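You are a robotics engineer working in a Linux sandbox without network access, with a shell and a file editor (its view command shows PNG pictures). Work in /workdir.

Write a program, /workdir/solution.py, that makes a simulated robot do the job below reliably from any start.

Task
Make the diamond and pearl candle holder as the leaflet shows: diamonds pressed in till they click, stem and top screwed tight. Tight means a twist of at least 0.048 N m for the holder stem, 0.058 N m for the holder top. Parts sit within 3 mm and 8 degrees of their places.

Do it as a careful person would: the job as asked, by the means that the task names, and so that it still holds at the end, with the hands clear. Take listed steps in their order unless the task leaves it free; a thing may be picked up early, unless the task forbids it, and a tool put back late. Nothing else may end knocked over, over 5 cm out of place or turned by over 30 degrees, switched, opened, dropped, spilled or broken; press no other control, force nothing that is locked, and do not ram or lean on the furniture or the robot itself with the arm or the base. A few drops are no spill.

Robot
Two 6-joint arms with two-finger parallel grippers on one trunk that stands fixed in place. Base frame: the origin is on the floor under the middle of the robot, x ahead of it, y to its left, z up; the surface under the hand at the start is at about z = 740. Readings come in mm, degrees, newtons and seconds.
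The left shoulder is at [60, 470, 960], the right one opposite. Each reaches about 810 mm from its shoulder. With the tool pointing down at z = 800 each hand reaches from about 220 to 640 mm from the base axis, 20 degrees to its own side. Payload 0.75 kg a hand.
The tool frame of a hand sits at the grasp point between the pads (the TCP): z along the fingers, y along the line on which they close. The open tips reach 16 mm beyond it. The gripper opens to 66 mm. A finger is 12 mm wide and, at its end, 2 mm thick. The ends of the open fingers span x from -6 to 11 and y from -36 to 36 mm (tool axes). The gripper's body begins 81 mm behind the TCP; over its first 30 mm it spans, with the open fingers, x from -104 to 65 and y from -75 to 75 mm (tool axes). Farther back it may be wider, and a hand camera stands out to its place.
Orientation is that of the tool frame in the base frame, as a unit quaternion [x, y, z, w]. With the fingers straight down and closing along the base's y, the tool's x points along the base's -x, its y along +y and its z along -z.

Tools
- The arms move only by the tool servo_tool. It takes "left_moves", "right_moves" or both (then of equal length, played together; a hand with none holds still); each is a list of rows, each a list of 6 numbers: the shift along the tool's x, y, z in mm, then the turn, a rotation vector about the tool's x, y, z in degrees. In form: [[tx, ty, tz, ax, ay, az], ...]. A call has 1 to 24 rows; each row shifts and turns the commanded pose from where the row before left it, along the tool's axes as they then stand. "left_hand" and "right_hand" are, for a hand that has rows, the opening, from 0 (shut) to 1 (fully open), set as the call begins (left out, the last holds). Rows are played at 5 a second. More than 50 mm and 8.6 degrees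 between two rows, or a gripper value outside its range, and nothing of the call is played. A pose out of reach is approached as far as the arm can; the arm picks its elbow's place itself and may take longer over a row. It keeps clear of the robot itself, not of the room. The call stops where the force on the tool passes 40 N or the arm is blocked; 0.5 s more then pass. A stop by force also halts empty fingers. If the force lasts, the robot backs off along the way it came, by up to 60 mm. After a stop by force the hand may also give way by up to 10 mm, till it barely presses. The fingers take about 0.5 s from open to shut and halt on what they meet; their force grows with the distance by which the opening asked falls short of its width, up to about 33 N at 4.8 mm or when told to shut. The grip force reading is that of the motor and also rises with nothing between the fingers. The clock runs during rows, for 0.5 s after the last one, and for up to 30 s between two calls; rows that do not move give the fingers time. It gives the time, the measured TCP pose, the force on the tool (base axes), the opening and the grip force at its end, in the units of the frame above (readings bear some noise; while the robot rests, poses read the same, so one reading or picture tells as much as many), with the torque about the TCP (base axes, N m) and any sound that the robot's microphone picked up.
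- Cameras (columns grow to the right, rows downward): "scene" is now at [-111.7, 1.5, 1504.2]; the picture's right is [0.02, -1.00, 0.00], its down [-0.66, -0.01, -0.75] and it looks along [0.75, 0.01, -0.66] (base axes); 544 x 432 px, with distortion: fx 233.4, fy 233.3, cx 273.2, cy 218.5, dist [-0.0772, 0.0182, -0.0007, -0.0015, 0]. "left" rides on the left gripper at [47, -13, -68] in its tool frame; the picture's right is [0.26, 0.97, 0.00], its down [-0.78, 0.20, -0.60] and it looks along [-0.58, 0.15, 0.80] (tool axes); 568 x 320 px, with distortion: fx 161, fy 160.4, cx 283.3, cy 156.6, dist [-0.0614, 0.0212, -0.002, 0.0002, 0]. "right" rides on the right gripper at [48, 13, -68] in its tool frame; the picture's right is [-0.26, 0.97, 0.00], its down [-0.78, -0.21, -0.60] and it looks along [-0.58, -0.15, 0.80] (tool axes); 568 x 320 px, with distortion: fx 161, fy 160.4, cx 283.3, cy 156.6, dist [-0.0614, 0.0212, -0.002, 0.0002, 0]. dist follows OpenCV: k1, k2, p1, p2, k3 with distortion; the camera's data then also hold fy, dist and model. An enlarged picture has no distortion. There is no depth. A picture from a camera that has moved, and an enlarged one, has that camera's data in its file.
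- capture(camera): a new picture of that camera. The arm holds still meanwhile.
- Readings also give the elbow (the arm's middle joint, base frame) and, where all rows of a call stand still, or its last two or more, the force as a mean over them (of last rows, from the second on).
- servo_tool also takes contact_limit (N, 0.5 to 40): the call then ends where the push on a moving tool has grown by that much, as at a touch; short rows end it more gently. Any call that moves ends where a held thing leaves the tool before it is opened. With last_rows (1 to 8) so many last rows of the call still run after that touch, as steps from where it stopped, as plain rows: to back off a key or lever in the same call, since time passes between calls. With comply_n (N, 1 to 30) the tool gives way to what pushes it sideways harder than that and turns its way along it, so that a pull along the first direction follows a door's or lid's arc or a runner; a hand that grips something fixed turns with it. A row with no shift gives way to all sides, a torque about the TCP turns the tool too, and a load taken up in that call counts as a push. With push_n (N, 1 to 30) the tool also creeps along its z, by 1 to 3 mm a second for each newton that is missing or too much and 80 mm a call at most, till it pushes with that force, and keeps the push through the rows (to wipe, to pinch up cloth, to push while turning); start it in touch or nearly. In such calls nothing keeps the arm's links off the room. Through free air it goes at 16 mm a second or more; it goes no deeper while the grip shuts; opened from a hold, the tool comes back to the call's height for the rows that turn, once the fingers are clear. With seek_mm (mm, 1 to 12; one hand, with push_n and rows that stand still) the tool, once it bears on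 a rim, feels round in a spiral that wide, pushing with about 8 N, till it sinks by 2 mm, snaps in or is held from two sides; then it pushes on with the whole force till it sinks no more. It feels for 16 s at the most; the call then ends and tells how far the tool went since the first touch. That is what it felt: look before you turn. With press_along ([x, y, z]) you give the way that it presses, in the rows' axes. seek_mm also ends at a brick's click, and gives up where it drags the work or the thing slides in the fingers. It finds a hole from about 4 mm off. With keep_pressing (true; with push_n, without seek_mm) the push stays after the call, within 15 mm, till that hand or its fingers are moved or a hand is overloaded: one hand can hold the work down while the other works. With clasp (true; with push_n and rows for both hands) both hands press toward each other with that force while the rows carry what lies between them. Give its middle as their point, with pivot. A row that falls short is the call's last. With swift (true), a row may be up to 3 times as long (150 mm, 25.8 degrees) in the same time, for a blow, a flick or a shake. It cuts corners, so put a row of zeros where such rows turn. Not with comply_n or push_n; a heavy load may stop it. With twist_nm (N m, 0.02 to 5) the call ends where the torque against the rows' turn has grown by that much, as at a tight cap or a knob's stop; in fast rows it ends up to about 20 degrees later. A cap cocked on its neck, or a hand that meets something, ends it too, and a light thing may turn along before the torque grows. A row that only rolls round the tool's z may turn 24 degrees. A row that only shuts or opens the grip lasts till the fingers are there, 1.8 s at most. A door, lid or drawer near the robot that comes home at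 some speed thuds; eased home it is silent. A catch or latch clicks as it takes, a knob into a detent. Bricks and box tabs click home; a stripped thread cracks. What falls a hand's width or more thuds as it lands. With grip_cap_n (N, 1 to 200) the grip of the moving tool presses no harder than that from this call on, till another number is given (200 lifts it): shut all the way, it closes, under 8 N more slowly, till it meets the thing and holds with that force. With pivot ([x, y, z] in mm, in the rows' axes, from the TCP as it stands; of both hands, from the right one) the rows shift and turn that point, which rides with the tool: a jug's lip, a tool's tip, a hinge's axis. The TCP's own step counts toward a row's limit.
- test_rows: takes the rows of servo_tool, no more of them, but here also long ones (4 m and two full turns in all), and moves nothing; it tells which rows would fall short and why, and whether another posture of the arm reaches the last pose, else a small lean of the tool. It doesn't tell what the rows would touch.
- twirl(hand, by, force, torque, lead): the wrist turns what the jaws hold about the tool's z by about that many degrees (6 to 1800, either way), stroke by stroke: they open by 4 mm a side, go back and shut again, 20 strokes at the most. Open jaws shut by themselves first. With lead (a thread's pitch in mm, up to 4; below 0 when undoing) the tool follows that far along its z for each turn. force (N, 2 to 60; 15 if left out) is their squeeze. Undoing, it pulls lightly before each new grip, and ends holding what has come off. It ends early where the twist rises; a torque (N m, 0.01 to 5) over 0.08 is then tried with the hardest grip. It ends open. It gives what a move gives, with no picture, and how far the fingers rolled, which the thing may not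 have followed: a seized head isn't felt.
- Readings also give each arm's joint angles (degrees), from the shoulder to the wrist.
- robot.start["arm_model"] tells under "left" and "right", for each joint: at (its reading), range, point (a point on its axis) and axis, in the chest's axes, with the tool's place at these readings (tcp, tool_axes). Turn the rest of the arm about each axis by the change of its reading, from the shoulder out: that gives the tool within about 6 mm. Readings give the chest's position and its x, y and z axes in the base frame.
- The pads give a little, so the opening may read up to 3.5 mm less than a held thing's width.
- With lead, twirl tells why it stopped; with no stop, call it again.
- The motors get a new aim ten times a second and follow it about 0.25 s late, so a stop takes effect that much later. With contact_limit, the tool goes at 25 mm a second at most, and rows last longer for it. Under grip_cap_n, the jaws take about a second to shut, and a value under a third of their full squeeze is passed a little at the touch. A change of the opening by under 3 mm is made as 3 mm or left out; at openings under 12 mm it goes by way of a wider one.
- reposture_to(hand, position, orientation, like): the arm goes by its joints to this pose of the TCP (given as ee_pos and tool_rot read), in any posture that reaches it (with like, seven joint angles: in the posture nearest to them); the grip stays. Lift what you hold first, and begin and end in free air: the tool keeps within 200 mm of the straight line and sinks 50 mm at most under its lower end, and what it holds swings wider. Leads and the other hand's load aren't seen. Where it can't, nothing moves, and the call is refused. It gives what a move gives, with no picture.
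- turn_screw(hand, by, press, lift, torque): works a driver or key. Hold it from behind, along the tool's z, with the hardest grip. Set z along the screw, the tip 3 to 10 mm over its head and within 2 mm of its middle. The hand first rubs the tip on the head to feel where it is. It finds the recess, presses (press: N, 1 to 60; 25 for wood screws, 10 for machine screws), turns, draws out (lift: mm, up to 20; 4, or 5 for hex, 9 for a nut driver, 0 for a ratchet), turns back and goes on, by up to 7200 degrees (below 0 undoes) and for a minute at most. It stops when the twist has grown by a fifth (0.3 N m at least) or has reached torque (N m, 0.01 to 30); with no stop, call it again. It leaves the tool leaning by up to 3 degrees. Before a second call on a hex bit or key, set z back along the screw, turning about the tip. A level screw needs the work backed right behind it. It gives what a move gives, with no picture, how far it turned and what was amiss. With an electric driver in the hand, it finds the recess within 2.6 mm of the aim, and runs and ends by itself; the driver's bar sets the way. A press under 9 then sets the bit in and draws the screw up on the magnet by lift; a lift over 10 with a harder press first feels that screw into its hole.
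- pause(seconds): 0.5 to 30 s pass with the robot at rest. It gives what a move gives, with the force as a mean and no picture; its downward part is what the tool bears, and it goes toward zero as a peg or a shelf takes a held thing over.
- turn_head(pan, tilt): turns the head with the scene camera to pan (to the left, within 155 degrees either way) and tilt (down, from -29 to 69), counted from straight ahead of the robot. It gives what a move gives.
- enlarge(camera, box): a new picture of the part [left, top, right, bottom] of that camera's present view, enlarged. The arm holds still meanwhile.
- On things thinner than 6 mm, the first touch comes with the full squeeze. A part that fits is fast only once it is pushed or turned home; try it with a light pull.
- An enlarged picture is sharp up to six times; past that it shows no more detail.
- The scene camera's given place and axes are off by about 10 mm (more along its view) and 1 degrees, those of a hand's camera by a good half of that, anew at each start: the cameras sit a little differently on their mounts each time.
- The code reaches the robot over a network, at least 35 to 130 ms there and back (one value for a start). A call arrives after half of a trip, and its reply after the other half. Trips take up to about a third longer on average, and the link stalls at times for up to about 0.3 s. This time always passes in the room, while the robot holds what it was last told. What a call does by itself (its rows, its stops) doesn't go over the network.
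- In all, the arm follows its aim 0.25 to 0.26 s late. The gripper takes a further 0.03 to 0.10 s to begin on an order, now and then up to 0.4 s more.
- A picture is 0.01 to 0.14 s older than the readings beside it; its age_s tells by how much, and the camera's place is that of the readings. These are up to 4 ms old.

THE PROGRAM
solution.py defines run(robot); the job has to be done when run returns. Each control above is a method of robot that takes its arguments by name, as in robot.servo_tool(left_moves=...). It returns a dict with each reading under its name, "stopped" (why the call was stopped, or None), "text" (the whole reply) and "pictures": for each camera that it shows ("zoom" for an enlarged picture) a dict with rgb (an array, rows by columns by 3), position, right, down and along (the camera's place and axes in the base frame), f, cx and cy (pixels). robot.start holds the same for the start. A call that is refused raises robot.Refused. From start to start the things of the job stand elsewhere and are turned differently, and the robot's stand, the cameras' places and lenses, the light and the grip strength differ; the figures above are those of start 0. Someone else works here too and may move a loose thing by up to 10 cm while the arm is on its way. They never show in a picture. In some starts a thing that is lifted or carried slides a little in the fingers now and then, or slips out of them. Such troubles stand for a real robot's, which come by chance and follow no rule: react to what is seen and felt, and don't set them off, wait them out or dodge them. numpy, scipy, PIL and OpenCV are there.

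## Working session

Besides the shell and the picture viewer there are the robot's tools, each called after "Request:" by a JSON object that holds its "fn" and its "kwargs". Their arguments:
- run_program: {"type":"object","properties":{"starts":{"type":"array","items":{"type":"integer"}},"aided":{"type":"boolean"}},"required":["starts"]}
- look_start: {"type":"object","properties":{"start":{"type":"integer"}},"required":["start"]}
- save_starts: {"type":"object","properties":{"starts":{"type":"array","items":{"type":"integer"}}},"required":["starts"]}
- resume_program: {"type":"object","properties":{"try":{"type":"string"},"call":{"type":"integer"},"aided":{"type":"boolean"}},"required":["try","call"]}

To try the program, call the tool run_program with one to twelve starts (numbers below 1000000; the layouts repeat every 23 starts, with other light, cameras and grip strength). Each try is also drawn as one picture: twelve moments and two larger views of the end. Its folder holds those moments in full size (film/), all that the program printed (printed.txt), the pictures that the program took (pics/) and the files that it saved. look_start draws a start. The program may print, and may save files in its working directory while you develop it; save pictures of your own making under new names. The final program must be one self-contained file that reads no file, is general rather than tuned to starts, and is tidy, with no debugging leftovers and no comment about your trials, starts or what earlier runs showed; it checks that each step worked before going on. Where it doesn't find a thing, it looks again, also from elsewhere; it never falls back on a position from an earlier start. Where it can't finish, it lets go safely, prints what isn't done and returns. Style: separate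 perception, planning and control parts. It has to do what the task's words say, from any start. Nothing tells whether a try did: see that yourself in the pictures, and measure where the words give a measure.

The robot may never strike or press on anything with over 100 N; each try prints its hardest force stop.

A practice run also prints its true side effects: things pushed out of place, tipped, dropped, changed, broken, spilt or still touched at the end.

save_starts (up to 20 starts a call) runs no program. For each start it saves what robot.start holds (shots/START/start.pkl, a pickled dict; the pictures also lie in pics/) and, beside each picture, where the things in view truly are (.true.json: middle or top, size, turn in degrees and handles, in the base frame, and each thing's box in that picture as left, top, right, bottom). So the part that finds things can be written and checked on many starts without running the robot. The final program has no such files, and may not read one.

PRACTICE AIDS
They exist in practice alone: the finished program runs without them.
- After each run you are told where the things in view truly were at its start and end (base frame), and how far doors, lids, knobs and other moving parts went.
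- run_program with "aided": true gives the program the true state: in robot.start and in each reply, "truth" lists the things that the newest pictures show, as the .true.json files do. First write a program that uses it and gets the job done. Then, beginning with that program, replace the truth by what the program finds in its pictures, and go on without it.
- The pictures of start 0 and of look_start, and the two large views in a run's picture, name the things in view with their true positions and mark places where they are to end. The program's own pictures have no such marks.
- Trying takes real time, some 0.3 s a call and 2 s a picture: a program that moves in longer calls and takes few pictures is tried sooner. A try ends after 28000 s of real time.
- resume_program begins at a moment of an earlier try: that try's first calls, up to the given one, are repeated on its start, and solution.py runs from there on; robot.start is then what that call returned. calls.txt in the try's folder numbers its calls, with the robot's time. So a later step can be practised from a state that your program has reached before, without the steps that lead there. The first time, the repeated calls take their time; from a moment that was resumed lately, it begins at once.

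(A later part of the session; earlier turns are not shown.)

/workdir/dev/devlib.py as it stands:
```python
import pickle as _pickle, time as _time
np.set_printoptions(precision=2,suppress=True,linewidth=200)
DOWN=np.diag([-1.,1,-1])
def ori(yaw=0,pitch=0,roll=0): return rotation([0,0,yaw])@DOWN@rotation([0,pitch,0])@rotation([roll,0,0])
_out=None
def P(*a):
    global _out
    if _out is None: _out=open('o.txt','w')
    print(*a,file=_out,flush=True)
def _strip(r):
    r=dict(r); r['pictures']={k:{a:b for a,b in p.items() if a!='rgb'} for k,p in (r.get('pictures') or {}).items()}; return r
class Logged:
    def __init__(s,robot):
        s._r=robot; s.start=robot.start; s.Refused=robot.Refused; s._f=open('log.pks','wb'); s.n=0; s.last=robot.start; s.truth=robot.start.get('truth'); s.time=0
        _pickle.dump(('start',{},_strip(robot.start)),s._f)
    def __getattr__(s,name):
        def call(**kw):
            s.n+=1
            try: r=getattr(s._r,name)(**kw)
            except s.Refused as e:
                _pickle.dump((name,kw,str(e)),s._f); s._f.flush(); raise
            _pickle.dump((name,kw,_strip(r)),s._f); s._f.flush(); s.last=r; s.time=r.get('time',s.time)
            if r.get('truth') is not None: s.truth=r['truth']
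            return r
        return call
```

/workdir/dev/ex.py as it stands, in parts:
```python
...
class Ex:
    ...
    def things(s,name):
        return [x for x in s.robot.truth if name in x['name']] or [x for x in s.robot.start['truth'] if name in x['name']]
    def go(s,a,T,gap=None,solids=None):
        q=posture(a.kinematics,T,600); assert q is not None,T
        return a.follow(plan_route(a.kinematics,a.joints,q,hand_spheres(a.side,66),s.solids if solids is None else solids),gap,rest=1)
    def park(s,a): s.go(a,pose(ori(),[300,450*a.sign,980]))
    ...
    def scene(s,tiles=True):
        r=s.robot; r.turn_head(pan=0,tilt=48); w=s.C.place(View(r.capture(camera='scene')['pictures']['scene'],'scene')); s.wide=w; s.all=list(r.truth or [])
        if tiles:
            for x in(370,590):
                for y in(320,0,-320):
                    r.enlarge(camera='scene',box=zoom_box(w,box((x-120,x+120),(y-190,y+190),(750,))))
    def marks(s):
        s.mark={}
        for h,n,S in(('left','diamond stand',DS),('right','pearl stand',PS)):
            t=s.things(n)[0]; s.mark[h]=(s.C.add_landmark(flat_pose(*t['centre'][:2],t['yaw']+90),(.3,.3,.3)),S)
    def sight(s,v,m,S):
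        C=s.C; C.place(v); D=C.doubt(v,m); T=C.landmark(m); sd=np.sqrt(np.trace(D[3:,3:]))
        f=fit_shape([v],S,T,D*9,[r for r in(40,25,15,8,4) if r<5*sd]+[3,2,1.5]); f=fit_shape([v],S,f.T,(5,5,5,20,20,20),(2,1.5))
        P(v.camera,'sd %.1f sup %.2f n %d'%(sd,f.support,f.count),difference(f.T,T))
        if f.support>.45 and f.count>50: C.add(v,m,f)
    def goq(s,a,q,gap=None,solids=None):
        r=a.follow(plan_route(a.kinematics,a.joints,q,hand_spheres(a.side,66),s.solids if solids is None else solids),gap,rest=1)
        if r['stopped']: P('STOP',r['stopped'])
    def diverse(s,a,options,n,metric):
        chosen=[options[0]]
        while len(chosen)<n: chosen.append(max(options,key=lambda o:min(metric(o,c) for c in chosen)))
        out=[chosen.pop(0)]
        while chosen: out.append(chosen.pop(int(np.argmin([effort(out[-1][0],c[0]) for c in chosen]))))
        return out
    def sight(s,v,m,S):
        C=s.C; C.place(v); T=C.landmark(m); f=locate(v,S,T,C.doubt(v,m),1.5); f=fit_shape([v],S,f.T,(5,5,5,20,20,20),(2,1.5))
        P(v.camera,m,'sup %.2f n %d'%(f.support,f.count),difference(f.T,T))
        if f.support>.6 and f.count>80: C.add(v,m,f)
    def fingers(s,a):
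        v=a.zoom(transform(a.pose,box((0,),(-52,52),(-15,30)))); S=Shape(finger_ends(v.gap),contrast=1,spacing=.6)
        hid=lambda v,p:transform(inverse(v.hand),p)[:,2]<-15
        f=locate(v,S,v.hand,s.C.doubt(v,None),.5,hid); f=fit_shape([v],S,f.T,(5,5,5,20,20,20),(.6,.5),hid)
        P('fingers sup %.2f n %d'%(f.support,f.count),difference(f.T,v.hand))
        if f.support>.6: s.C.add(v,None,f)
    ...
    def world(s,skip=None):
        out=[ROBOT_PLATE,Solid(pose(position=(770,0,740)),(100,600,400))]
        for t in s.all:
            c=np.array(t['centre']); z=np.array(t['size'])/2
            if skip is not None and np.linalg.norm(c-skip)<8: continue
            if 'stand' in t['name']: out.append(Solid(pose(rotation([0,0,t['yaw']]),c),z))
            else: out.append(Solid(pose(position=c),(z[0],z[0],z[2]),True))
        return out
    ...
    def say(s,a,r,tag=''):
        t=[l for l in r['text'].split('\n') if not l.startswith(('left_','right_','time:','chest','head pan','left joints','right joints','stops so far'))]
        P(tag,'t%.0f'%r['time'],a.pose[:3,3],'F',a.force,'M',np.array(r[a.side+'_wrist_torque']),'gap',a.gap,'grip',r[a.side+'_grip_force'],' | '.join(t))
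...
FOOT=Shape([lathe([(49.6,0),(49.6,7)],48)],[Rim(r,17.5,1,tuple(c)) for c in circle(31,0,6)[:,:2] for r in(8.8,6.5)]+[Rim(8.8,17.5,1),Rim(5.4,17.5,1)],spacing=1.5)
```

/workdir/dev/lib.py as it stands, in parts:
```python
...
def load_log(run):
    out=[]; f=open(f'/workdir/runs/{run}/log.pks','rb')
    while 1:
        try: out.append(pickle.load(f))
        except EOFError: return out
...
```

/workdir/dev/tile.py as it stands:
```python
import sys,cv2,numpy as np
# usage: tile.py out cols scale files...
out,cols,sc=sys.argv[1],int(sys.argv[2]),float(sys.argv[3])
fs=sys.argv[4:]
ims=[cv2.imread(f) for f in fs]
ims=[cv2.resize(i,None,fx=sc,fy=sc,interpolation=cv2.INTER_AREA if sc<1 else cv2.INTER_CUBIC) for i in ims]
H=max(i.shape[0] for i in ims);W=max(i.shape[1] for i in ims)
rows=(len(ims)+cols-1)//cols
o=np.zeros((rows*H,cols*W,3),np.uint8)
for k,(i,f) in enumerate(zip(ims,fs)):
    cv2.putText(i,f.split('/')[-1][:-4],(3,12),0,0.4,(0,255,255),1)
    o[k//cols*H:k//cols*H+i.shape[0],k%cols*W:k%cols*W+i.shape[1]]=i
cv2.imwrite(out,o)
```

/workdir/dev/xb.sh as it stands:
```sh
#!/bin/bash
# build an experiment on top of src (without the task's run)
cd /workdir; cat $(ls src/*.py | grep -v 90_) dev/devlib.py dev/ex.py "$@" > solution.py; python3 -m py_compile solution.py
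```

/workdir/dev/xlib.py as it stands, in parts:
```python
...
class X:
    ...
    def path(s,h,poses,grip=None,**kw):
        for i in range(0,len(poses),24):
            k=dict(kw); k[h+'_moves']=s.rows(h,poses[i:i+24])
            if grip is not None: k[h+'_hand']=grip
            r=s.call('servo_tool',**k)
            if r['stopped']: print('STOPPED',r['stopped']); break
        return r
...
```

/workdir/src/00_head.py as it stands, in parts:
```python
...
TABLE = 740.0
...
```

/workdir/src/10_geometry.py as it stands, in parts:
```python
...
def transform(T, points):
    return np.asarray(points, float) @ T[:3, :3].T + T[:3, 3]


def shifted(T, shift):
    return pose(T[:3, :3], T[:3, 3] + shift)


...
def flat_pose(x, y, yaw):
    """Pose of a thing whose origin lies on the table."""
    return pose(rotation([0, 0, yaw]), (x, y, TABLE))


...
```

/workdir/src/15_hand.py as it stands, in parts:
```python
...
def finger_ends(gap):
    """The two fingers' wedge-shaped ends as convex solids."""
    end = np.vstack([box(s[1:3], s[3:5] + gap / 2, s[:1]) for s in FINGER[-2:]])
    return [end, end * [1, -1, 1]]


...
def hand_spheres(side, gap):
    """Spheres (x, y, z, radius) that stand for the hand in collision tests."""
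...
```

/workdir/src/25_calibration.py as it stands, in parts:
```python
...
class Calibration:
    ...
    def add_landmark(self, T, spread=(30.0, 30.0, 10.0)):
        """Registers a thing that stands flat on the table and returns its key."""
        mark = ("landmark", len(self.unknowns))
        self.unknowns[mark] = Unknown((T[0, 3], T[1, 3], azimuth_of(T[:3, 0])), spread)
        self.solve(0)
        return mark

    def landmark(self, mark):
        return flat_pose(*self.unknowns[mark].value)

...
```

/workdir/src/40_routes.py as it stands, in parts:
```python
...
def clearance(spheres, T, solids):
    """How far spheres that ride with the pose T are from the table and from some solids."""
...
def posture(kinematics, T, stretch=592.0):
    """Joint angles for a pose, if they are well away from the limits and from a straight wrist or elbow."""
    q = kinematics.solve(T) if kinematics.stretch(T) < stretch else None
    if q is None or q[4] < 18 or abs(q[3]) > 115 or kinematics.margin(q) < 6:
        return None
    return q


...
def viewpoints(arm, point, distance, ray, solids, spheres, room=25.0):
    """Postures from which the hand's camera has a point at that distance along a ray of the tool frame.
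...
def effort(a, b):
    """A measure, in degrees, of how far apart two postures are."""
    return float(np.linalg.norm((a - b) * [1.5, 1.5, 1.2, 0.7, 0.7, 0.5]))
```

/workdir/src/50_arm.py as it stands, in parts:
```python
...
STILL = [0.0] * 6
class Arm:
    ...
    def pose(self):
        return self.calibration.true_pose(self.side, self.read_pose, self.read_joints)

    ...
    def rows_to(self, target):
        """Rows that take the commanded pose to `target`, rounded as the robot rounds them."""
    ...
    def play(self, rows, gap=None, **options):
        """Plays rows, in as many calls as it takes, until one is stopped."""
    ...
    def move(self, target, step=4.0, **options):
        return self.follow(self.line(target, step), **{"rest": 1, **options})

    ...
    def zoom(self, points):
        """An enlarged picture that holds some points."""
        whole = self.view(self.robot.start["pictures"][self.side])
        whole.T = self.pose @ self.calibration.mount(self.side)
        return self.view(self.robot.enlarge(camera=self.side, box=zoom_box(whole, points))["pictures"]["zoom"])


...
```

View /workdir/start0/pics/000_scene.png

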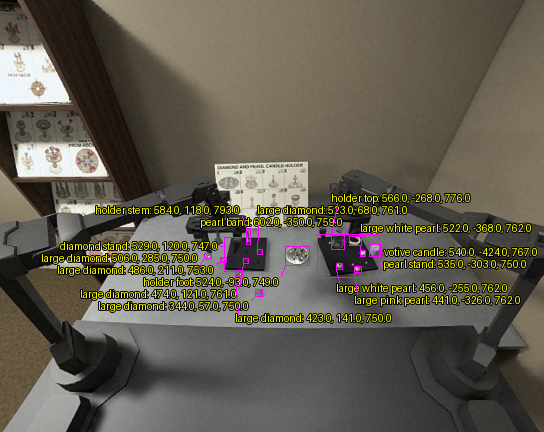

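```bash
cd /workdir && ls runs/010_start2/pics | grep png | head -60; sed -n 150,360p /tmp/all.txt | cut -c1-110
```

```text
000_left.png
000_right.png
000_scene.png
007_scene.png
009_scene.png
010_zoom.png
011_zoom.png
012_zoom.png
013_zoom.png
014_zoom.png
015_zoom.png
017_left.png
020_left.png
022_left.png
025_left.png
027_left.png
031_left.png
034_left.png
038_zoom.png
040_zoom.png
043_zoom.png
045_zoom.png
050_zoom.png
052_zoom.png
054_zoom.png
057_zoom.png
062_right.png
065_right.png
067_right.png
070_right.png
074_right.png
076_right.png
079_right.png
084_zoom.png
086_zoom.png
089_zoom.png
091_zoom.png
095_zoom.png
097_zoom.png
101_zoom.png
104_zoom.png
   diamond stand      [520, 170, 747] [160, 170, 15] -90 0 [740, 755]
   pearl stand        [535, -250, 750] [200, 200, 20] -90 0 [740, 760]
== start 9 [394.9, 275.2, 1059.5] [285.6, -38.7, 1053.5] [-4.7, 37.7] [0.0, 0.0, 960.0] [-108.9   -8.1 1510.5]
   holder foot        [498, 15, 749] [100, 100, 18] -37 0 [740, 758]
   large white pearl  [515, -171, 762] [22, 23, 21] -21 0 [752, 773]
   large pink pearl   [556, -317, 750] [22, 23, 21] 121 0 [740, 761]
   large white pearl  [636, -324, 750] [22, 23, 21] 148 0 [740, 761]
   pearl band         [486, -239, 759] [57, 57, 14] -37 0 [752, 765]
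   votive candle      [579, -250, 779] [36, 36, 55] 14 0 [752, 807]
   large diamond      [592, 359, 750] [21, 22, 27] 15 90 [740, 761]
   large diamond      [442, 143, 749] [21, 22, 27] -92 63 [733, 764]
   large diamond      [515, 168, 761] [21, 22, 27] -90 0 [748, 775]
   large diamond      [506, 367, 750] [21, 22, 27] -178 90 [740, 761]
   large diamond      [565, 220, 761] [21, 22, 27] -90 0 [748, 775]
   large diamond      [643, -41, 750] [21, 22, 27] -110 90 [740, 761]
   holder stem        [625, 220, 793] [18, 18, 89] -90 0 [748, 837]
   holder top         [634, 31, 764] [52, 52, 48] 93 0 [740, 788]
   diamond stand      [570, 220, 747] [160, 170, 15] -90 0 [740, 755]
== start 10 [340.9, 241.6, 1026.4] [281.2, -65.0, 1053.7] [-8.8, 52.5] [0.1, 0.0, 960.0] [-124.1  -12.8 1486.8
   holder foot        [462, 63, 749] [100, 100, 18] 98 0 [740, 758]
   large white pearl  [500, -108, 762] [22, 23, 21] 15 0 [752, 773]
   large pink pearl   [482, -305, 750] [22, 23, 21] -65 0 [740, 761]
   large white pearl  [534, -307, 750] [22, 23, 21] -13 0 [740, 761]
   pearl band         [427, -160, 758] [57, 57, 14] -29 24 [736, 779]
   votive candle      [594, -232, 779] [36, 36, 55] 118 0 [752, 807]
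   large diamond      [514, 414, 750] [21, 22, 27] 104 90 [740, 761]
   large diamond      [412, 186, 750] [21, 22, 27] -42 90 [740, 761]
   large diamond      [657, 241, 750] [21, 22, 27] -65 90 [740, 761]
   large diamond      [612, 380, 750] [21, 22, 27] -24 90 [740, 761]
   large diamond      [425, 353, 749] [21, 22, 27] 123 63 [729, 768]
   large diamond      [565, 143, 750] [21, 22, 27] -9 90 [740, 761]
   holder stem        [575, 270, 793] [18, 18, 89] -90 0 [748, 837]
   holder top         [573, -36, 764] [52, 52, 48] -15 0 [740, 788]
   diamond stand      [520, 270, 747] [160, 170, 15] -90 0 [740, 755]
   pearl stand        [531, -154, 750] [200, 200, 20] -93 0 [740, 760]
== start 11 [406.0, 365.7, 1058.2] [310.6, -557.9, 1046.2] [8.2, 56.0] [-0.0, 0.2, 960.0] [-128.3   11.4 1481.
   holder foot        [463, 159, 749] [100, 100, 18] 106 0 [740, 758]
   large white pearl  [451, -18, 762] [22, 23, 21] -54 0 [752, 773]
   large pink pearl   [469, -225, 750] [22, 23, 21] 172 0 [740, 761]
   large white pearl  [525, -195, 762] [22, 23, 21] 36 0 [752, 773]
   pearl band         [436, -143, 759] [57, 57, 14] -28 0 [752, 766]
   votive candle      [605, -226, 767] [36, 36, 55] 61 0 [740, 795]
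   large diamond      [326, 367, 750] [21, 22, 27] 24 90 [740, 761]
   large diamond      [412, 329, 753] [21, 22, 27] 180 180 [740, 767]
   large diamond      [465, 268, 761] [21, 22, 27] -90 0 [748, 775]
   large diamond      [504, 436, 750] [21, 22, 27] 53 90 [740, 761]
   large diamond      [515, 320, 761] [21, 22, 27] -90 0 [748, 775]
   large diamond      [515, 268, 761] [21, 22, 27] -90 0 [748, 775]
   holder stem        [575, 320, 793] [18, 18, 89] -90 0 [748, 837]
   holder top         [552, 25, 763] [52, 52, 48] -148 45 [720, 805]
   diamond stand      [520, 320, 747] [160, 170, 15] -90 0 [740, 755]
== start 12 [452.7, 373.1, 977.9] [338.9, -96.2, 976.0] [2.2, 45.0] [0.0, 0.0, 960.0] [-115.     3.5 1498.4] 2
   holder foot        [534, 18, 749] [100, 100, 18] -158 0 [740, 758]
   large white pearl  [632, -184, 762] [22, 23, 21] -9 0 [752, 773]
   large pink pearl   [612, -328, 750] [22, 23, 21] -150 0 [740, 761]
   large white pearl  [531, -251, 762] [22, 23, 21] -112 0 [752, 773]
   pearl band         [551, -358, 747] [57, 57, 14] -95 0 [740, 753]
   votive candle      [451, -340, 758] [36, 36, 55] 6 90 [737, 779]
   large diamond      [519, 352, 750] [21, 22, 27] 168 90 [740, 761]
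   large diamond      [499, 118, 750] [21, 22, 27] -153 90 [740, 761]
   large diamond      [341, 136, 750] [21, 22, 27] 103 90 [740, 761]
   large diamond      [604, 340, 749] [21, 22, 27] -13 63 [729, 768]
   large diamond      [515, 220, 761] [21, 22, 27] -90 0 [748, 775]
   large diamond      [551, 119, 750] [21, 22, 27] 61 90 [740, 761]
   holder stem        [575, 220, 793] [18, 18, 89] -90 0 [748, 837]
   holder top         [577, -105, 776] [52, 52, 48] -21 0 [752, 800]
   diamond stand      [520, 220, 747] [160, 170, 15] -90 0 [740, 755]
   pearl stand        [534, -186, 750] [200, 200, 20] -88 0 [740, 760]
== start 13 [354.3, 221.0, 986.8] [367.7, -659.3, 981.4] [-1.9, 62.8] [-0.2, -0.0, 960.1] [-136.7   -2.4 1473.
   holder foot        [460, -12, 749] [100, 100, 18] 84 0 [740, 758]
   large white pearl  [516, -180, 762] [22, 23, 21] 163 0 [752, 773]
   large pink pearl   [606, -201, 762] [22, 23, 21] 18 0 [752, 773]
   large white pearl  [469, -316, 751] [22, 23, 21] -171 90 [737, 766]
   pearl band         [604, -303, 758] [57, 57, 14] 58 25 [735, 781]
   votive candle      [521, -331, 767] [36, 36, 55] 78 0 [740, 795]
   large diamond      [521, 358, 750] [21, 22, 27] 30 90 [740, 761]
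   large diamond      [409, 133, 750] [21, 22, 27] 18 90 [740, 761]
   large diamond      [392, 181, 749] [21, 22, 27] 100 63 [733, 764]
   large diamond      [588, 359, 750] [21, 22, 27] -79 90 [740, 761]
   large diamond      [316, 179, 750] [21, 22, 27] 155 90 [740, 761]
   large diamond      [590, -55, 750] [21, 22, 27] -41 90 [740, 761]
   holder stem        [575, 220, 793] [18, 18, 89] -90 0 [748, 837]
   holder top         [523, -118, 776] [52, 52, 48] -166 0 [752, 800]
   diamond stand      [520, 220, 747] [160, 170, 15] -90 0 [740, 755]
== start 14 [382.0, 302.3, 1061.8] [283.9, -53.1, 1058.1] [5.1, 51.3] [-0.1, 0.1, 960.1] [-122.1    7.6 1488.6
   holder foot        [446, 65, 749] [100, 100, 18] -57 0 [740, 758]
   large white pearl  [500, -124, 762] [22, 23, 21] -152 0 [752, 773]
   large pink pearl   [442, -293, 750] [22, 23, 21] -128 0 [740, 761]
   large white pearl  [466, -242, 762] [22, 23, 21] 5 0 [752, 773]
   pearl band         [551, -215, 759] [57, 57, 14] 94 0 [752, 765]
   votive candle      [539, -282, 767] [36, 36, 55] 8 0 [740, 795]
   large diamond      [492, 360, 754] [21, 22, 27] 91 122 [735, 772]
   large diamond      [465, 270, 761] [21, 22, 27] -90 0 [748, 775]
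   large diamond      [465, 218, 761] [21, 22, 27] -90 0 [748, 775]
   large diamond      [633, 296, 750] [21, 22, 27] -171 90 [740, 761]
   large diamond      [632, 158, 750] [21, 22, 27] 173 90 [740, 761]
   large diamond      [528, 175, 750] [21, 22, 27] -85 90 [740, 761]
   holder stem        [575, 270, 793] [18, 18, 89] -90 0 [748, 837]
   holder top         [577, -19, 764] [52, 52, 48] 103 0 [740, 788]
   diamond stand      [520, 270, 747] [160, 170, 15] -90 0 [740, 755]
   pearl stand        [525, -147, 750] [200, 200, 20] -90 0 [740, 760]
== start 15 [353.6, 221.8, 1018.1] [335.2, -108.1, 991.9] [-14.7, 50.9] [0.0, -0.1, 960.0] [-124.2  -21.7 1489
   holder foot        [524, -23, 749] [100, 100, 18] -93 0 [740, 758]
   large white pearl  [454, -201, 762] [22, 23, 21] -151 0 [752, 773]
   large pink pearl   [465, -250, 762] [22, 23, 21] -90 0 [752, 773]
   large white pearl  [455, -363, 750] [22, 23, 21] -174 0 [740, 761]
   pearl band         [523, -334, 759] [57, 57, 14] 167 0 [752, 765]
   votive candle      [604, -381, 767] [36, 36, 55] -134 0 [740, 795]
   large diamond      [432, 309, 750] [21, 22, 27] -34 90 [740, 761]
   large diamond      [465, 170, 761] [21, 22, 27] -90 0 [748, 775]
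   large diamond      [460, 27, 750] [21, 22, 27] 91 90 [737, 764]
   large diamond      [509, 266, 754] [21, 22, 27] 100 122 [735, 772]
   large diamond      [515, 170, 761] [21, 22, 27] -90 0 [748, 775]
   large diamond      [575, 64, 750] [21, 22, 27] 170 90 [740, 761]
   holder stem        [575, 170, 793] [18, 18, 89] -90 0 [748, 837]
   holder top         [559, -134, 764] [52, 52, 48] -30 0 [740, 788]
   diamond stand      [520, 170, 747] [160, 170, 15] -90 0 [740, 755]
   pearl stand        [535, -250, 750] [200, 200, 20] -90 0 [740, 760]
== start 16 [323.6, 141.6, 991.3] [323.4, -141.8, 1016.4] [1.9, 49.3] [0.1, 0.2, 960.0] [-119.6    2.8 1491.6]
   holder foot        [568, -83, 749] [100, 100, 18] 57 0 [740, 758]
   large white pearl  [538, -212, 762] [22, 23, 21] -141 0 [752, 773]
   large pink pearl   [482, -447, 750] [22, 23, 21] -85 0 [740, 761]
   large white pearl  [559, -311, 762] [22, 23, 21] -125 0 [752, 773]
   pearl band         [488, -378, 756] [57, 57, 14] -161 21 [738, 775]
   votive candle      [611, -452, 767] [36, 36, 55] -165 0 [740, 795]
   large diamond      [460, 131, 754] [21, 22, 27] -162 143 [735, 774]
   large diamond      [515, 120, 761] [21, 22, 27] -90 0 [748, 775]
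   large diamond      [426, 86, 750] [21, 22, 27] 63 90 [740, 761]
   large diamond      [580, 290, 750] [21, 22, 27] -21 90 [740, 761]
   large diamond      [687, 126, 750] [21, 22, 27] -77 90 [740, 761]
   large diamond      [565, 68, 761] [21, 22, 27] -90 0 [748, 775]
   holder stem        [625, 120, 793] [18, 18, 89] -90 0 [748, 837]
   holder top         [615, -212, 776] [52, 52, 48] -68 0 [752, 800]
   diamond stand      [570, 120, 747] [160, 170, 15] -90 0 [740, 755]
   pearl stand        [584, -298, 750] [200, 200, 20] -93 0 [740, 760]
== start 17 [436.3, 356.5, 1058.4] [283.3, -51.7, 1055.6] [-7.5, 37.5] [0.0, -0.1, 960.0] [-109.2  -12.9 1510.
   holder foot        [447, -23, 749] [100, 100, 18] -99 0 [740, 758]
   large white pearl  [599, -181, 762] [22, 23, 21] -72 0 [752, 773]
   large pink pearl   [457, -186, 762] [22, 23, 21] -64 0 [752, 773]
   large white pearl  [541, -193, 762] [22, 23, 21] 92 0 [752, 773]
   pearl band         [533, -270, 759] [57, 57, 14] -24 0 [752, 765]
   votive candle      [468, -355, 758] [36, 36, 55] -3 90 [737, 779]
   large diamond      [436, 327, 750] [21, 22, 27] -2 90 [740, 761]
   large diamond      [434, 222, 754] [21, 22, 27] -164 122 [735, 772]
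   large diamond      [482, 156, 761] [21, 22, 27] -85 0 [748, 775]
   large diamond      [604, 340, 750] [21, 22, 27] 143 90 [740, 761]
   large diamond      [527, 212, 761] [21, 22, 27] -85 0 [748, 775]
   large diamond      [593, 56, 750] [21, 22, 27] -156 90 [740, 761]
   holder stem        [587, 217, 793] [18, 18, 89] -85 0 [748, 837]
   holder top         [586, -112, 776] [52, 52, 48] 94 0 [752, 800]
   diamond stand      [532, 213, 747] [160, 170, 15] -85 0 [740, 755]
   pearl stand        [535, -200, 750] [200, 200, 20] -90 0 [740, 760]
== start 18 [444.7, 300.0, 984.8] [285.3, -44.5, 1047.3] [8.7, 43.7] [0.2, -0.0, 960.0] [-114.8   14.1 1500.5]
   holder foot        [468, 21, 749] [100, 100, 18] -87 0 [740, 758]
   large white pearl  [662, -199, 751] [22, 23, 21] -58 113 [732, 770]
   large pink pearl   [471, -191, 762] [22, 23, 21] -92 0 [752, 773]
   large white pearl  [521, -324, 751] [22, 23, 21] -9 90 [735, 767]
   pearl band         [449, -322, 747] [57, 57, 14] -125 0 [740, 753]
   votive candle      [523, -230, 779] [36, 36, 55] -132 0 [752, 807]
   large diamond      [441, 339, 749] [21, 22, 27] -4 63 [729, 768]
   large diamond      [465, 220, 761] [21, 22, 27] -90 0 [748, 775]
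   large diamond      [465, 168, 761] [21, 22, 27] -90 0 [748, 775]
   large diamond      [451, 361, 750] [21, 22, 27] -55 90 [740, 761]
   large diamond      [624, 289, 749] [21, 22, 27] 5 63 [729, 768]
   large diamond      [575, 130, 750] [21, 22, 27] -54 90 [736, 765]
   holder stem        [575, 220, 793] [18, 18, 89] -90 0 [748, 837]
   holder top         [547, -144, 776] [52, 52, 48] 180 0 [752, 800]
   diamond stand      [520, 220, 747] [160, 170, 15] -90 0 [740, 755]
   pearl stand        [541, -193, 750] [200, 200, 20] -92 0 [740, 760]
== start 19 [323.0, 144.2, 1021.9] [344.0, -71.9, 975.1] [-2.8, 52.2] [-0.1, 0.1, 960.0] [-122.9   -4.2 1487.2
   holder foot        [473, -43, 749] [100, 100, 18] -48 0 [740, 758]
   large white pearl  [478, -167, 762] [22, 23, 21] 174 0 [752, 773]
   large pink pearl   [523, -326, 762] [22, 23, 21] -154 0 [752, 773]
   large white pearl  [460, -386, 750] [22, 23, 21] 6 0 [740, 761]
   pearl band         [451, -243, 759] [57, 57, 14] 102 0 [752, 765]
   votive candle      [552, -254, 779] [36, 36, 55] -1 0 [752, 807]
   large diamond      [579, 297, 750] [21, 22, 27] 148 90 [740, 761]
   large diamond      [427, 155, 754] [21, 22, 27] -141 120 [737, 770]
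   large diamond      [593, 40, 750] [21, 22, 27] 69 90 [736, 765]
   large diamond      [439, 317, 750] [21, 22, 27] -44 90 [740, 761]
   large diamond      [515, 170, 761] [21, 22, 27] -90 0 [748, 775]
   large diamond      [574, -6, 750] [21, 22, 27] -95 90 [740, 761]
   holder stem        [575, 170, 793] [18, 18, 89] -90 0 [748, 837]
   holder top         [593, -195, 776] [52, 52, 48] -90 0 [752, 800]
   diamond stand      [520, 170, 747] [160, 170, 15] -90 0 [740, 755]
   pearl stand        [535, -250, 750] [200, 200, 20] -90 0 [740, 760]
```

```bash
cd /workdir && python3 dev/tile.py /tmp/t.png 3 1 $(ls runs/010_start3/pics/*zoom.png | head -6) && ls runs/004_start0/pics | grep png
```

```text
000_left.png
000_right.png
000_scene.png
004_scene.png
005_zoom.png
007_scene.png
008_zoom.png
010_left.png
011_zoom.png
013_left.png
014_zoom.png
017_left.png
018_zoom.png
021_left.png
022_zoom.png
028_right.png
029_zoom.png
032_right.png
033_zoom.png
035_right.png
036_zoom.png
039_right.png
040_zoom.png
```

View /tmp/t.png

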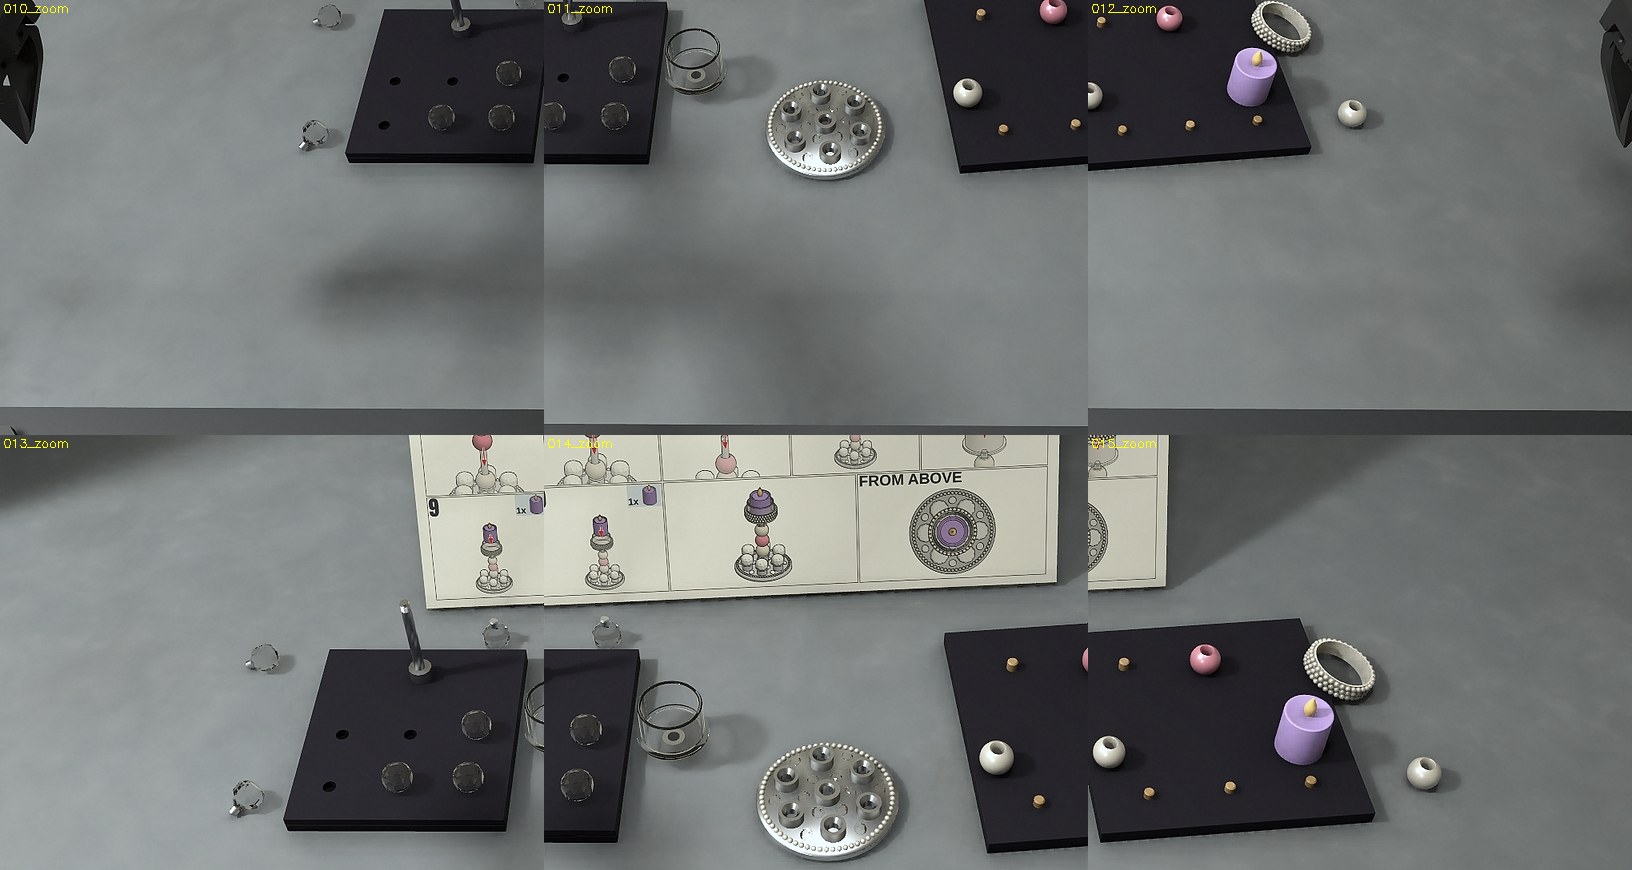

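```bash
cd /workdir && python3 - <<'E'
import sys; sys.path.insert(0,'dev')
from lib import *
L=load_log('013_start2')
print(L[0][2]['truth'][:2])
print([k for k in L[1][2]])
print(L[1][2]['text'])
E
grep -n "offsets\|array" runs/013_start2/o.txt | head; cat runs/013_start2/o.txt | head -70
```

```text
[{'name': 'holder foot', 'centre': [556.0, -10.0, 749.0], 'size': [100.0, 100.0, 18.0], 'yaw': 133.0, 'tilt': 0, 'foot_top_z': [740.0, 758.0]}, {'name': 'large white pearl', 'centre': [495.0, -126.0, 751.0], 'size': [22.0, 23.0, 21.0], 'yaw': 15.0, 'tilt': 67, 'foot_top_z': [732.0, 770.0]}]
['stopped', 'text', 'time', 'left_ee_pos', 'left_tool_rot', 'left_force', 'left_wrist_torque', 'left_finger_gap', 'left_grip_force', 'left_joint angles', 'left_elbow', 'right_ee_pos', 'right_tool_rot', 'right_force', 'right_wrist_torque', 'right_finger_gap', 'right_grip_force', 'right_joint angles', 'right_elbow', 'chest position', 'chest axes', 'head pan, tilt', 'truth', 'pictures']
time: 0.8
left_ee_pos: [343.0, 238.8, 1063.7]
left_tool_rot: [0.002, 1.0, 0.004, -0.005]
left_force: [0.6, -0.2, 0.7]
left_wrist_torque: [-0.13, -0.01, 0.03]
left_finger_gap: 66.1
left_grip_force: 0.0
left_joint angles: [39.2, 1.7, 0.0, 87.3, 0.0, 91.9, 39.0]
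left_elbow: [112.9, 427.1, 1257.9]
right_ee_pos: [338.4, -95.2, 971.5]
right_tool_rot: [0.001, 1.0, -0.006, -0.005]
right_force: [-3.8, -4.5, -2.3]
right_wrist_torque: [0.16, -0.23, -0.01]
right_finger_gap: 66.1
right_grip_force: 0.0
right_joint angles: [53.3, 23.2, 0.0, 74.7, 0.1, 83.1, 53.3]
right_elbow: [163.1, -331.0, 1212.0]
chest position: [-0.0, 0.1, 960.2]
chest axes: [[1.0, 0.0, 0.0], [0.0, 1.0, 0.0], [0.0, 0.0, 1.0]]
head pan, tilt: [0.1, 55.7]
14:[array([-1.15, -0.56,  0.39,  3.15, -0.83,  3.35]), array([ 0.  , -0.04,  0.16,  0.4 , -0.27,  0.  ]), array([-0.6 ,  0.18,  0.4 , -4.91, -2.25, -1.19])]
28:[array([-1.34, -1.34,  0.47,  4.13, -0.79, -6.85]), array([ 0.  ,  0.07,  0.11,  0.02, -0.11,  0.  ]), array([ 0.01,  0.24, -0.31, -1.24,  1.06,  0.65])]
fingers sup 0.93 n 241 [-0.78 -0.14 -0.07  0.44  5.06  0.44]
left ('landmark', 7) sup 0.97 n 123 [ 3.31 -2.93 -6.4  -8.66 -3.82 -9.31]
left ('landmark', 8) sup 0.00 n 0 [0. 0. 0. 0. 0. 0.]
left ('landmark', 7) sup 0.97 n 141 [-0.24 -0.25  0.88  9.03  2.81  4.6 ]
left ('landmark', 8) sup 0.00 n 0 [0. 0. 0. 0. 0. 0.]
left ('landmark', 7) sup 0.97 n 123 [-0.25 -0.2  -0.25  3.06 -0.77  2.92]
left ('landmark', 8) sup 0.00 n 0 [0. 0. 0. 0. 0. 0.]
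left ('landmark', 7) sup 0.98 n 140 [-0.36  0.75  0.04 -0.55  1.52 -0.53]
left ('landmark', 8) sup 0.62 n 120 [-0.59  0.57 -0.02  3.3  -5.23  1.95]
left ('landmark', 7) sup 0.96 n 132 [ 0.13  0.27  0.1  -0.18  0.2  -0.03]
left ('landmark', 8) sup 0.00 n 0 [0. 0. 0. 0. 0. 0.]
left ('landmark', 7) sup 0.92 n 141 [ 0.86  0.25 -0.39 -4.23 -0.17 -2.97]
left ('landmark', 8) sup 0.81 n 206 [ 0.57 -0.51  0.59 -1.07 -4.85 -2.69]
[array([-1.15, -0.56,  0.39,  3.15, -0.83,  3.35]), array([ 0.  , -0.04,  0.16,  0.4 , -0.27,  0.  ]), array([-0.6 ,  0.18,  0.4 , -4.91, -2.25, -1.19])]
fingers sup 0.79 n 251 [ 0.13 -0.54 -0.33 -0.85  1.1  -0.27]
right ('landmark', 8) sup 0.91 n 143 [-0.4  -0.94 -3.34  6.94 -1.04  1.99]
right ('landmark', 7) sup 1.00 n 35 [ 0.81  0.94  1.27  0.03  6.99 -2.16]
right ('landmark', 8) sup 0.79 n 131 [-0.16 -0.65 -0.62  5.15  0.56  3.54]
right ('landmark', 7) sup 0.00 n 0 [0. 0. 0. 0. 0. 0.]
right ('landmark', 8) sup 0.83 n 129 [-0.51 -0.3  -0.13  2.51  0.08  0.76]
right ('landmark', 7) sup 0.89 n 10 [ 0.1   0.58  0.15 -0.84  0.75 -1.3 ]
right ('landmark', 8) sup 0.75 n 159 [ 0.28  0.34 -0.15  0.66 -0.27  1.57]
right ('landmark', 7) sup 0.97 n 124 [-0.88 -0.04 -0.77 -1.39  3.03 -0.82]
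right ('landmark', 8) sup 0.83 n 157 [-0.45 -0.37 -0.12  0.72  1.27  0.61]
right ('landmark', 7) sup 0.98 n 100 [-0.71 -0.22 -2.16  2.41  5.55 -2.43]
right ('landmark', 8) sup 0.77 n 135 [-0.41  0.6  -0.57 -0.4  -1.13  0.98]
right ('landmark', 7) sup 0.00 n 0 [0. 0. 0. 0. 0. 0.]
[array([-1.34, -1.34,  0.47,  4.13, -0.79, -6.85]), array([ 0.  ,  0.07,  0.11,  0.02, -0.11,  0.  ]), array([ 0.01,  0.24, -0.31, -1.24,  1.06,  0.65])]
foot [557.62  -9.91 740.02] 133.28004410977675 0.6706834361451158
SAVED s0 call 41
grasp (30, 210, 9.370539802939334)
foot [557.69  -9.16 740.02] 133.3061331964285 0.7516042259743387
 t81 [550.19 -12.36 773.33] F [-11.5 -13.    3.3] M [ 0.18 -0.06  0.08] gap 28.1 grip 0.1 
down t83 [550.37 -12.88 765.13] F [-5.7 -6.7  4.1] M [-0.14  0.25 -0.08] gap 28.1 grip 0.0 
[549.28 -14.02 763.35]
shut t84 [550.48 -12.99 764.76] F [-7.73 -8.48  4.11] M [ 0.1  -0.04  0.06] gap 17.1 grip 32.9 
lift t87 [542.56 -20.24 765.3 ] F [-5.1 -6.  -0.3] M [ 0.07  0.08 -0.01] gap 16.7 grip 33.1 stopped in row 8 (right hand): the force on the tool passed its limit at 40 N (the readings are from after the stop); the commanded pose is now the measured one
[{'name': 'holder foot', 'centre': [548.0, -17.0, 749.0], 'size': [100.0, 100.0, 18.0], 'yaw': 136.0, 'tilt': 0, 'foot_top_z': [740.0, 758.0]}]
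carry t90 [347.6    1.3  803.05] F [ -5.1 -15.2  -2.1] M [ 0.19 -0.07  0.19] gap 16.3 grip 32.8 
 t93 [352.56   4.09 770.34] F [ 1.   4.2 -1.4] M [-0.2   0.13 -0.18] gap 16.3 grip 33.4 
down t94 [353.3    3.12 765.11] F [ -3.6 -10.1   3.1] M [-0.26  0.21 -0.21] gap 16.3 grip 32.9 
[352.46   3.5  764.69] 80
open t96 [354.23   3.87 765.24] F [-2.93 -7.23  2.33] M [-0.12  0.1  -0.13] gap 28.1 grip 0.0 
   T holder foot [360.0, -1.0, 749.0] yaw 89.0 tilt 0 [740.0, 758.0]
foot [363.38  -2.77 741.26] 86.19334761018321 0.32493986160035343
SAVED s1 call 60
grasp (0, 0, 2.2999999999999545)
down t113 [466.65 170.41 774.8 ] F [-1.8  0.9  9.4] M [-0.09  0.23  0.01] gap 33.8 grip 0.1 
[468.5 170.  772.5]
shut t115 [467.6  168.58 774.68] F [-1.99  0.91  8.8 ] M [-0.22 -0.21 -0.08] gap 19.8 grip 32.7 
held [ 2.64  0.   10.17]
lift t118 [468.05 168.9  817.03] F [ 1.13 -0.88 -5.16] M [-0.14 -0.16 -0.01] gap 19.8 grip 33.0 
grasp (0, 340, 30.208545469930527)
foot [362.05  -2.91 741.85] 87.64797808792196 0.32997680141293684
above t123 [368.85  27.53 785.77] F [ 1.8 -2.4  2. ] M [0.14 0.21 0.04] gap 19.8 grip 33.2 
[367.92  27.28 785.91]
1 t124 [368.78  27.65 785.37] F [-2.89  4.61  4.6 ] M [0.02 0.13 0.04] gap 19.8 grip 32.8 
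2 t126 [368.99  27.36 785.28] F [-0.99  1.46  6.65] M [0.15 0.2  0.02] gap 19.8 grip 33.1 
3 t127 [369.37  27.28 785.37] F [-0.06 -0.21  8.07] M [0.14 0.23 0.07] gap 19.8 grip 33.1 
4 t129 [369.45  26.94 785.37] F [-1.49  2.41  8.08] M [0.13 0.17 0.05] gap 19.8 grip 33.3 
5 t130 [369.65  26.75 785.37] F [-3.07  4.57  8.93] M [0.15 0.19 0.  ] gap 19.8 grip 33.1 
   T holder foot [360.0, -1.0, 749.0] yaw 89.0 tilt 0 [740.0, 758.0]
   T large diamond [368.0, 29.0, 772.0] yaw -110.0 tilt 7 [757.0, 787.0]
6 t132 [369.88  26.47 785.37] F [-4.25  6.53  9.72] M [0.17 0.23 0.04] gap 19.8 grip 33.5 
7 t133 [370.21  26.21 785.38] F [-5.16  8.3  11.2 ] M [0.12 0.17 0.06] gap 19.8 grip 32.9 
8 t134 [370.21  25.93 785.23] F [-4.46  7.06 10.44] M [0.16 0.21 0.  ] gap 19.8 grip 33.0 
9 t136 [370.97  25.08 785.34] F [-2.45  4.   12.19] M [0.17 0.22 0.06] gap 19.8 grip 33.1 
10 t137 [371.28  24.69 785.25] F [-0.89  1.38 13.01] M [0.14 0.25 0.04] gap 19.8 grip 33.1 
   T holder foot [360.0, -1.0, 749.0] yaw 89.0 tilt 0 [740.0, 758.0]
   T large diamond [370.0, 26.0, 772.0] yaw -110.0 tilt 7 [757.0, 787.0]
```

```bash
cd /workdir && cat > dev/e9.py <<'E'
def run(robot):
    x=Ex(robot); r=x.robot; L,R=x.L,x.R
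    for a in(L,R): x.park(a)
    x.scene(True); x.marks(); t=x.things('foot')[0]; x.mark['foot']=(x.C.add_landmark(flat_pose(*t['centre'][:2],t['yaw']),(.3,.3,.3)),FOOT)
    x.solids=x.world(); rng=np.random.default_rng(1)
    for a in(L,R):
        x.go(a,pose(ori(0,-15),[330,a.sign*330,900])); x.fingers(a)
        o=[]
        for key,ds in((a.side,(190,270,340)),('foot',(130,220))):
            m,S=x.mark[key]; c=x.C.landmark(m)[:3,3]
            for d in ds: o+=[(q,key) for q,w in viewpoints(a,c,d,(-.25,0,1),x.solids,hand_spheres(a.side,66),35) if w[2]<-.55]
        first=[v for v in o if v[1]==a.side][-1]; o.sort(key=lambda v:(v[1]!=a.side,effort(v[0],a.joints)))
        for q,key in x.diverse(a,o[::3],26,lambda u,v:effort(u[0],v[0])):
            x.goq(a,q); m,S=x.mark[key]; v=a.zoom(transform(x.C.landmark(m),S.solids[0]*1.15))
            if key!='foot' or len(x.C.sightings)>6+(a is R)*20: x.sight(v,m,S)
        P([x.C.unknowns[k,a.side].value for k in('offsets','bend','mount')])
        for xy,yaw,tilt in(((300,a.sign*250),0,0),((270,a.sign*60),0,0),((380,a.sign*580),0,-35)):
            T=pose(ori(yaw,tilt),[*xy,0]); T[2,3]=TABLE-transform(pose(T[:3,:3]),np.vstack(finger_ends(20)))[:,2].min()
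            if posture(a.kinematics,T) is None or clearance(hand_spheres(a.side,20),shifted(T,Z*30),x.solids)<15: P('skip',xy); continue
            x.go(a,shifted(T,Z*30),20); x.fingers(a); a.move(shifted(T,Z*5),3); P('touch',T[:3,3])
            for k in range(12): x.say(a,a.play(a.rows_to(shifted(a.command,-Z*1.2))+[STILL]*2),k)
            a.move(shifted(T,Z*40),8,gap=66)
        x.park(a)
E
dev/xb.sh dev/e9.py
```

```text
(no output)
```

Request:
{"fn": "run_program", "kwargs": {"starts": [2,3,8], "aided": true}}

```text
start 2: the program crashed; ended at 115 s after 81 calls; force stops 1, the hardest at 43 N; side effects: none; picture: runs/014_start2/film.png
truly, at the start (base frame, mm): holder foot middle [556.0, -10.0, 749.0], turned 133.0 degrees; large white pearl middle [495.0, -126.0, 751.0], turned 15.0 degrees; large pink pearl middle [600.0, -304.0, 762.0], turned 150.0 degrees; large white pearl middle [443.0, -329.0, 762.0], turned -2.0 degrees; pearl band middle [531.0, -312.0, 759.0], turned 88.0 degrees; votive candle middle [510.0, -379.0, 767.0], turned -112.0 degrees; large diamond middle [518.0, 331.0, 750.0], turned 153.0 degrees; large diamond middle [465.0, 170.0, 761.0], turned -90.0 degrees; large diamond middle [465.0, 118.0, 761.0], turned -90.0 degrees; large diamond middle [533.0, 278.0, 750.0], turned -50.0 degrees; large diamond middle [382.0, 137.0, 750.0], turned 90.0 degrees; large diamond middle [515.0, 118.0, 761.0], turned -90.0 degrees; holder stem middle [575.0, 170.0, 793.0], turned -90.0 degrees; holder top middle [593.0, -195.0, 776.0], turned -90.0 degrees; pearl stand middle [535.0, -250.0, 750.0], turned -90.0 degrees; diamond stand middle [520.0, 170.0, 747.0], turned -90.0 degrees
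truly, at the end (base frame, mm): holder foot middle [477.0, -13.0, 749.0], turned 137.0 degrees; large white pearl middle [495.0, -126.0, 751.0], turned 15.0 degrees; large pink pearl middle [600.0, -304.0, 762.0], turned 150.0 degrees; large white pearl middle [443.0, -329.0, 762.0], turned -2.0 degrees; pearl band middle [531.0, -312.0, 759.0], turned 88.0 degrees; votive candle middle [510.0, -379.0, 767.0], turned -112.0 degrees; large diamond middle [518.0, 331.0, 750.0], turned 153.0 degrees; large diamond middle [465.0, 170.0, 761.0], turned -90.0 degrees; large diamond middle [465.0, 118.0, 761.0], turned -90.0 degrees; large diamond middle [533.0, 278.0, 750.0], turned -50.0 degrees; large diamond middle [382.0, 137.0, 750.0], turned 90.0 degrees; large diamond middle [515.0, 118.0, 761.0], turned -90.0 degrees; holder stem middle [575.0, 170.0, 793.0], turned -90.0 degrees; holder top middle [593.0, -195.0, 776.0], turned -90.0 degrees; diamond stand middle [520.0, 170.0, 747.0], turned -90.0 degrees; pearl stand middle [535.0, -250.0, 750.0], turned -90.0 degrees
Traceback (most recent call last):
  File "solution.py", line 1055, in run
    for k in range(12): x.say(a,a.play(a.rows_to(shifted(a.command,-Z*1.2))+[STILL]*2),k)
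                                                 ~~~~~~~^^^^^^^^^^^^^^^^^^
  File "solution.py", line 73, in shifted
    return pose(T[:3, :3], T[:3, 3] + shift)
                ~^^^^^^^^
TypeError: 'NoneType' object is not subscriptable

start 3: the program crashed; ended at 128 s after 83 calls; force stops 1, the hardest at 43 N; side effects: none; picture: runs/014_start3/film.png
truly, at the start (base frame, mm): holder foot middle [469.0, -4.0, 749.0], turned -172.0 degrees; large white pearl middle [493.0, -123.0, 762.0], turned -108.0 degrees; large pink pearl middle [587.0, -206.0, 762.0], turned -138.0 degrees; large white pearl middle [483.0, -356.0, 750.0], turned 44.0 degrees; pearl band middle [584.0, -313.0, 755.0], turned 134.0 degrees; votive candle middle [506.0, -267.0, 779.0], turned 104.0 degrees; large diamond middle [599.0, 356.0, 749.0], turned -87.0 degrees; large diamond middle [465.0, 220.0, 761.0], turned -90.0 degrees; large diamond middle [465.0, 168.0, 761.0], turned -90.0 degrees; large diamond middle [457.0, 335.0, 749.0], turned 53.0 degrees; large diamond middle [626.0, 168.0, 753.0], turned -34.0 degrees; large diamond middle [515.0, 168.0, 761.0], turned -90.0 degrees; holder stem middle [575.0, 220.0, 793.0], turned -90.0 degrees; holder top middle [520.0, 107.0, 764.0], turned -113.0 degrees; pearl stand middle [535.0, -203.0, 750.0], turned -85.0 degrees; diamond stand middle [520.0, 220.0, 747.0], turned -90.0 degrees
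truly, at the end (base frame, mm): holder foot middle [469.0, -4.0, 749.0], turned -172.0 degrees; large white pearl middle [493.0, -123.0, 762.0], turned -108.0 degrees; large pink pearl middle [587.0, -206.0, 762.0], turned -138.0 degrees; large white pearl middle [483.0, -356.0, 750.0], turned 44.0 degrees; pearl band middle [584.0, -313.0, 755.0], turned 134.0 degrees; votive candle middle [506.0, -267.0, 779.0], turned 104.0 degrees; large diamond middle [599.0, 356.0, 749.0], turned -87.0 degrees; large diamond middle [465.0, 220.0, 761.0], turned -90.0 degrees; large diamond middle [465.0, 168.0, 761.0], turned -90.0 degrees; large diamond middle [457.0, 335.0, 749.0], turned 53.0 degrees; large diamond middle [626.0, 168.0, 753.0], turned -34.0 degrees; large diamond middle [515.0, 168.0, 761.0], turned -90.0 degrees; holder stem middle [575.0, 220.0, 793.0], turned -90.0 degrees; holder top middle [520.0, 107.0, 764.0], turned -113.0 degrees; diamond stand middle [520.0, 220.0, 747.0], turned -90.0 degrees; pearl stand middle [535.0, -203.0, 750.0], turned -85.0 degrees
Traceback (most recent call last):
  File "solution.py", line 1055, in run
    for k in range(12): x.say(a,a.play(a.rows_to(shifted(a.command,-Z*1.2))+[STILL]*2),k)
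                                                 ~~~~~~~^^^^^^^^^^^^^^^^^^
  File "solution.py", line 73, in shifted
    return pose(T[:3, :3], T[:3, 3] + shift)
                ~^^^^^^^^
TypeError: 'NoneType' object is not subscriptable

start 8: the program ran to its end; ended at 246 s after 159 calls; force stops 2, the hardest at 43 N; side effects: none; picture: runs/014_start8/film.png
truly, at the start (base frame, mm): holder foot middle [512.0, -13.0, 749.0], turned 90.0 degrees; large white pearl middle [647.0, -191.0, 750.0], turned -86.0 degrees; large pink pearl middle [508.0, -303.0, 762.0], turned -15.0 degrees; large white pearl middle [600.0, -383.0, 750.0], turned 141.0 degrees; pearl band middle [443.0, -361.0, 754.0], turned -73.0 degrees; votive candle middle [516.0, -408.0, 767.0], turned 157.0 degrees; large diamond middle [602.0, 287.0, 750.0], turned -83.0 degrees; large diamond middle [406.0, 227.0, 749.0], turned 176.0 degrees; large diamond middle [613.0, 157.0, 753.0], turned -30.0 degrees; large diamond middle [494.0, 314.0, 750.0], turned -156.0 degrees; large diamond middle [454.0, 67.0, 753.0], turned -92.0 degrees; large diamond middle [595.0, 40.0, 750.0], turned 103.0 degrees; holder stem middle [575.0, 170.0, 793.0], turned -90.0 degrees; holder top middle [570.0, -152.0, 776.0], turned -44.0 degrees; diamond stand middle [520.0, 170.0, 747.0], turned -90.0 degrees; pearl stand middle [535.0, -250.0, 750.0], turned -90.0 degrees
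truly, at the end (base frame, mm): holder foot middle [512.0, -13.0, 749.0], turned 90.0 degrees; large white pearl middle [647.0, -191.0, 750.0], turned -86.0 degrees; large pink pearl middle [508.0, -303.0, 762.0], turned -15.0 degrees; large white pearl middle [600.0, -383.0, 750.0], turned 141.0 degrees; pearl band middle [443.0, -361.0, 754.0], turned -73.0 degrees; votive candle middle [516.0, -408.0, 767.0], turned 157.0 degrees; large diamond middle [602.0, 287.0, 750.0], turned -83.0 degrees; large diamond middle [406.0, 227.0, 749.0], turned 176.0 degrees; large diamond middle [613.0, 157.0, 753.0], turned -30.0 degrees; large diamond middle [494.0, 314.0, 750.0], turned -156.0 degrees; large diamond middle [454.0, 67.0, 753.0], turned -92.0 degrees; large diamond middle [595.0, 40.0, 750.0], turned 103.0 degrees; holder stem middle [575.0, 170.0, 793.0], turned -90.0 degrees; holder top middle [570.0, -152.0, 776.0], turned -44.0 degrees; pearl stand middle [535.0, -250.0, 750.0], turned -90.0 degrees; diamond stand middle [520.0, 170.0, 747.0], turned -90.0 degrees
```

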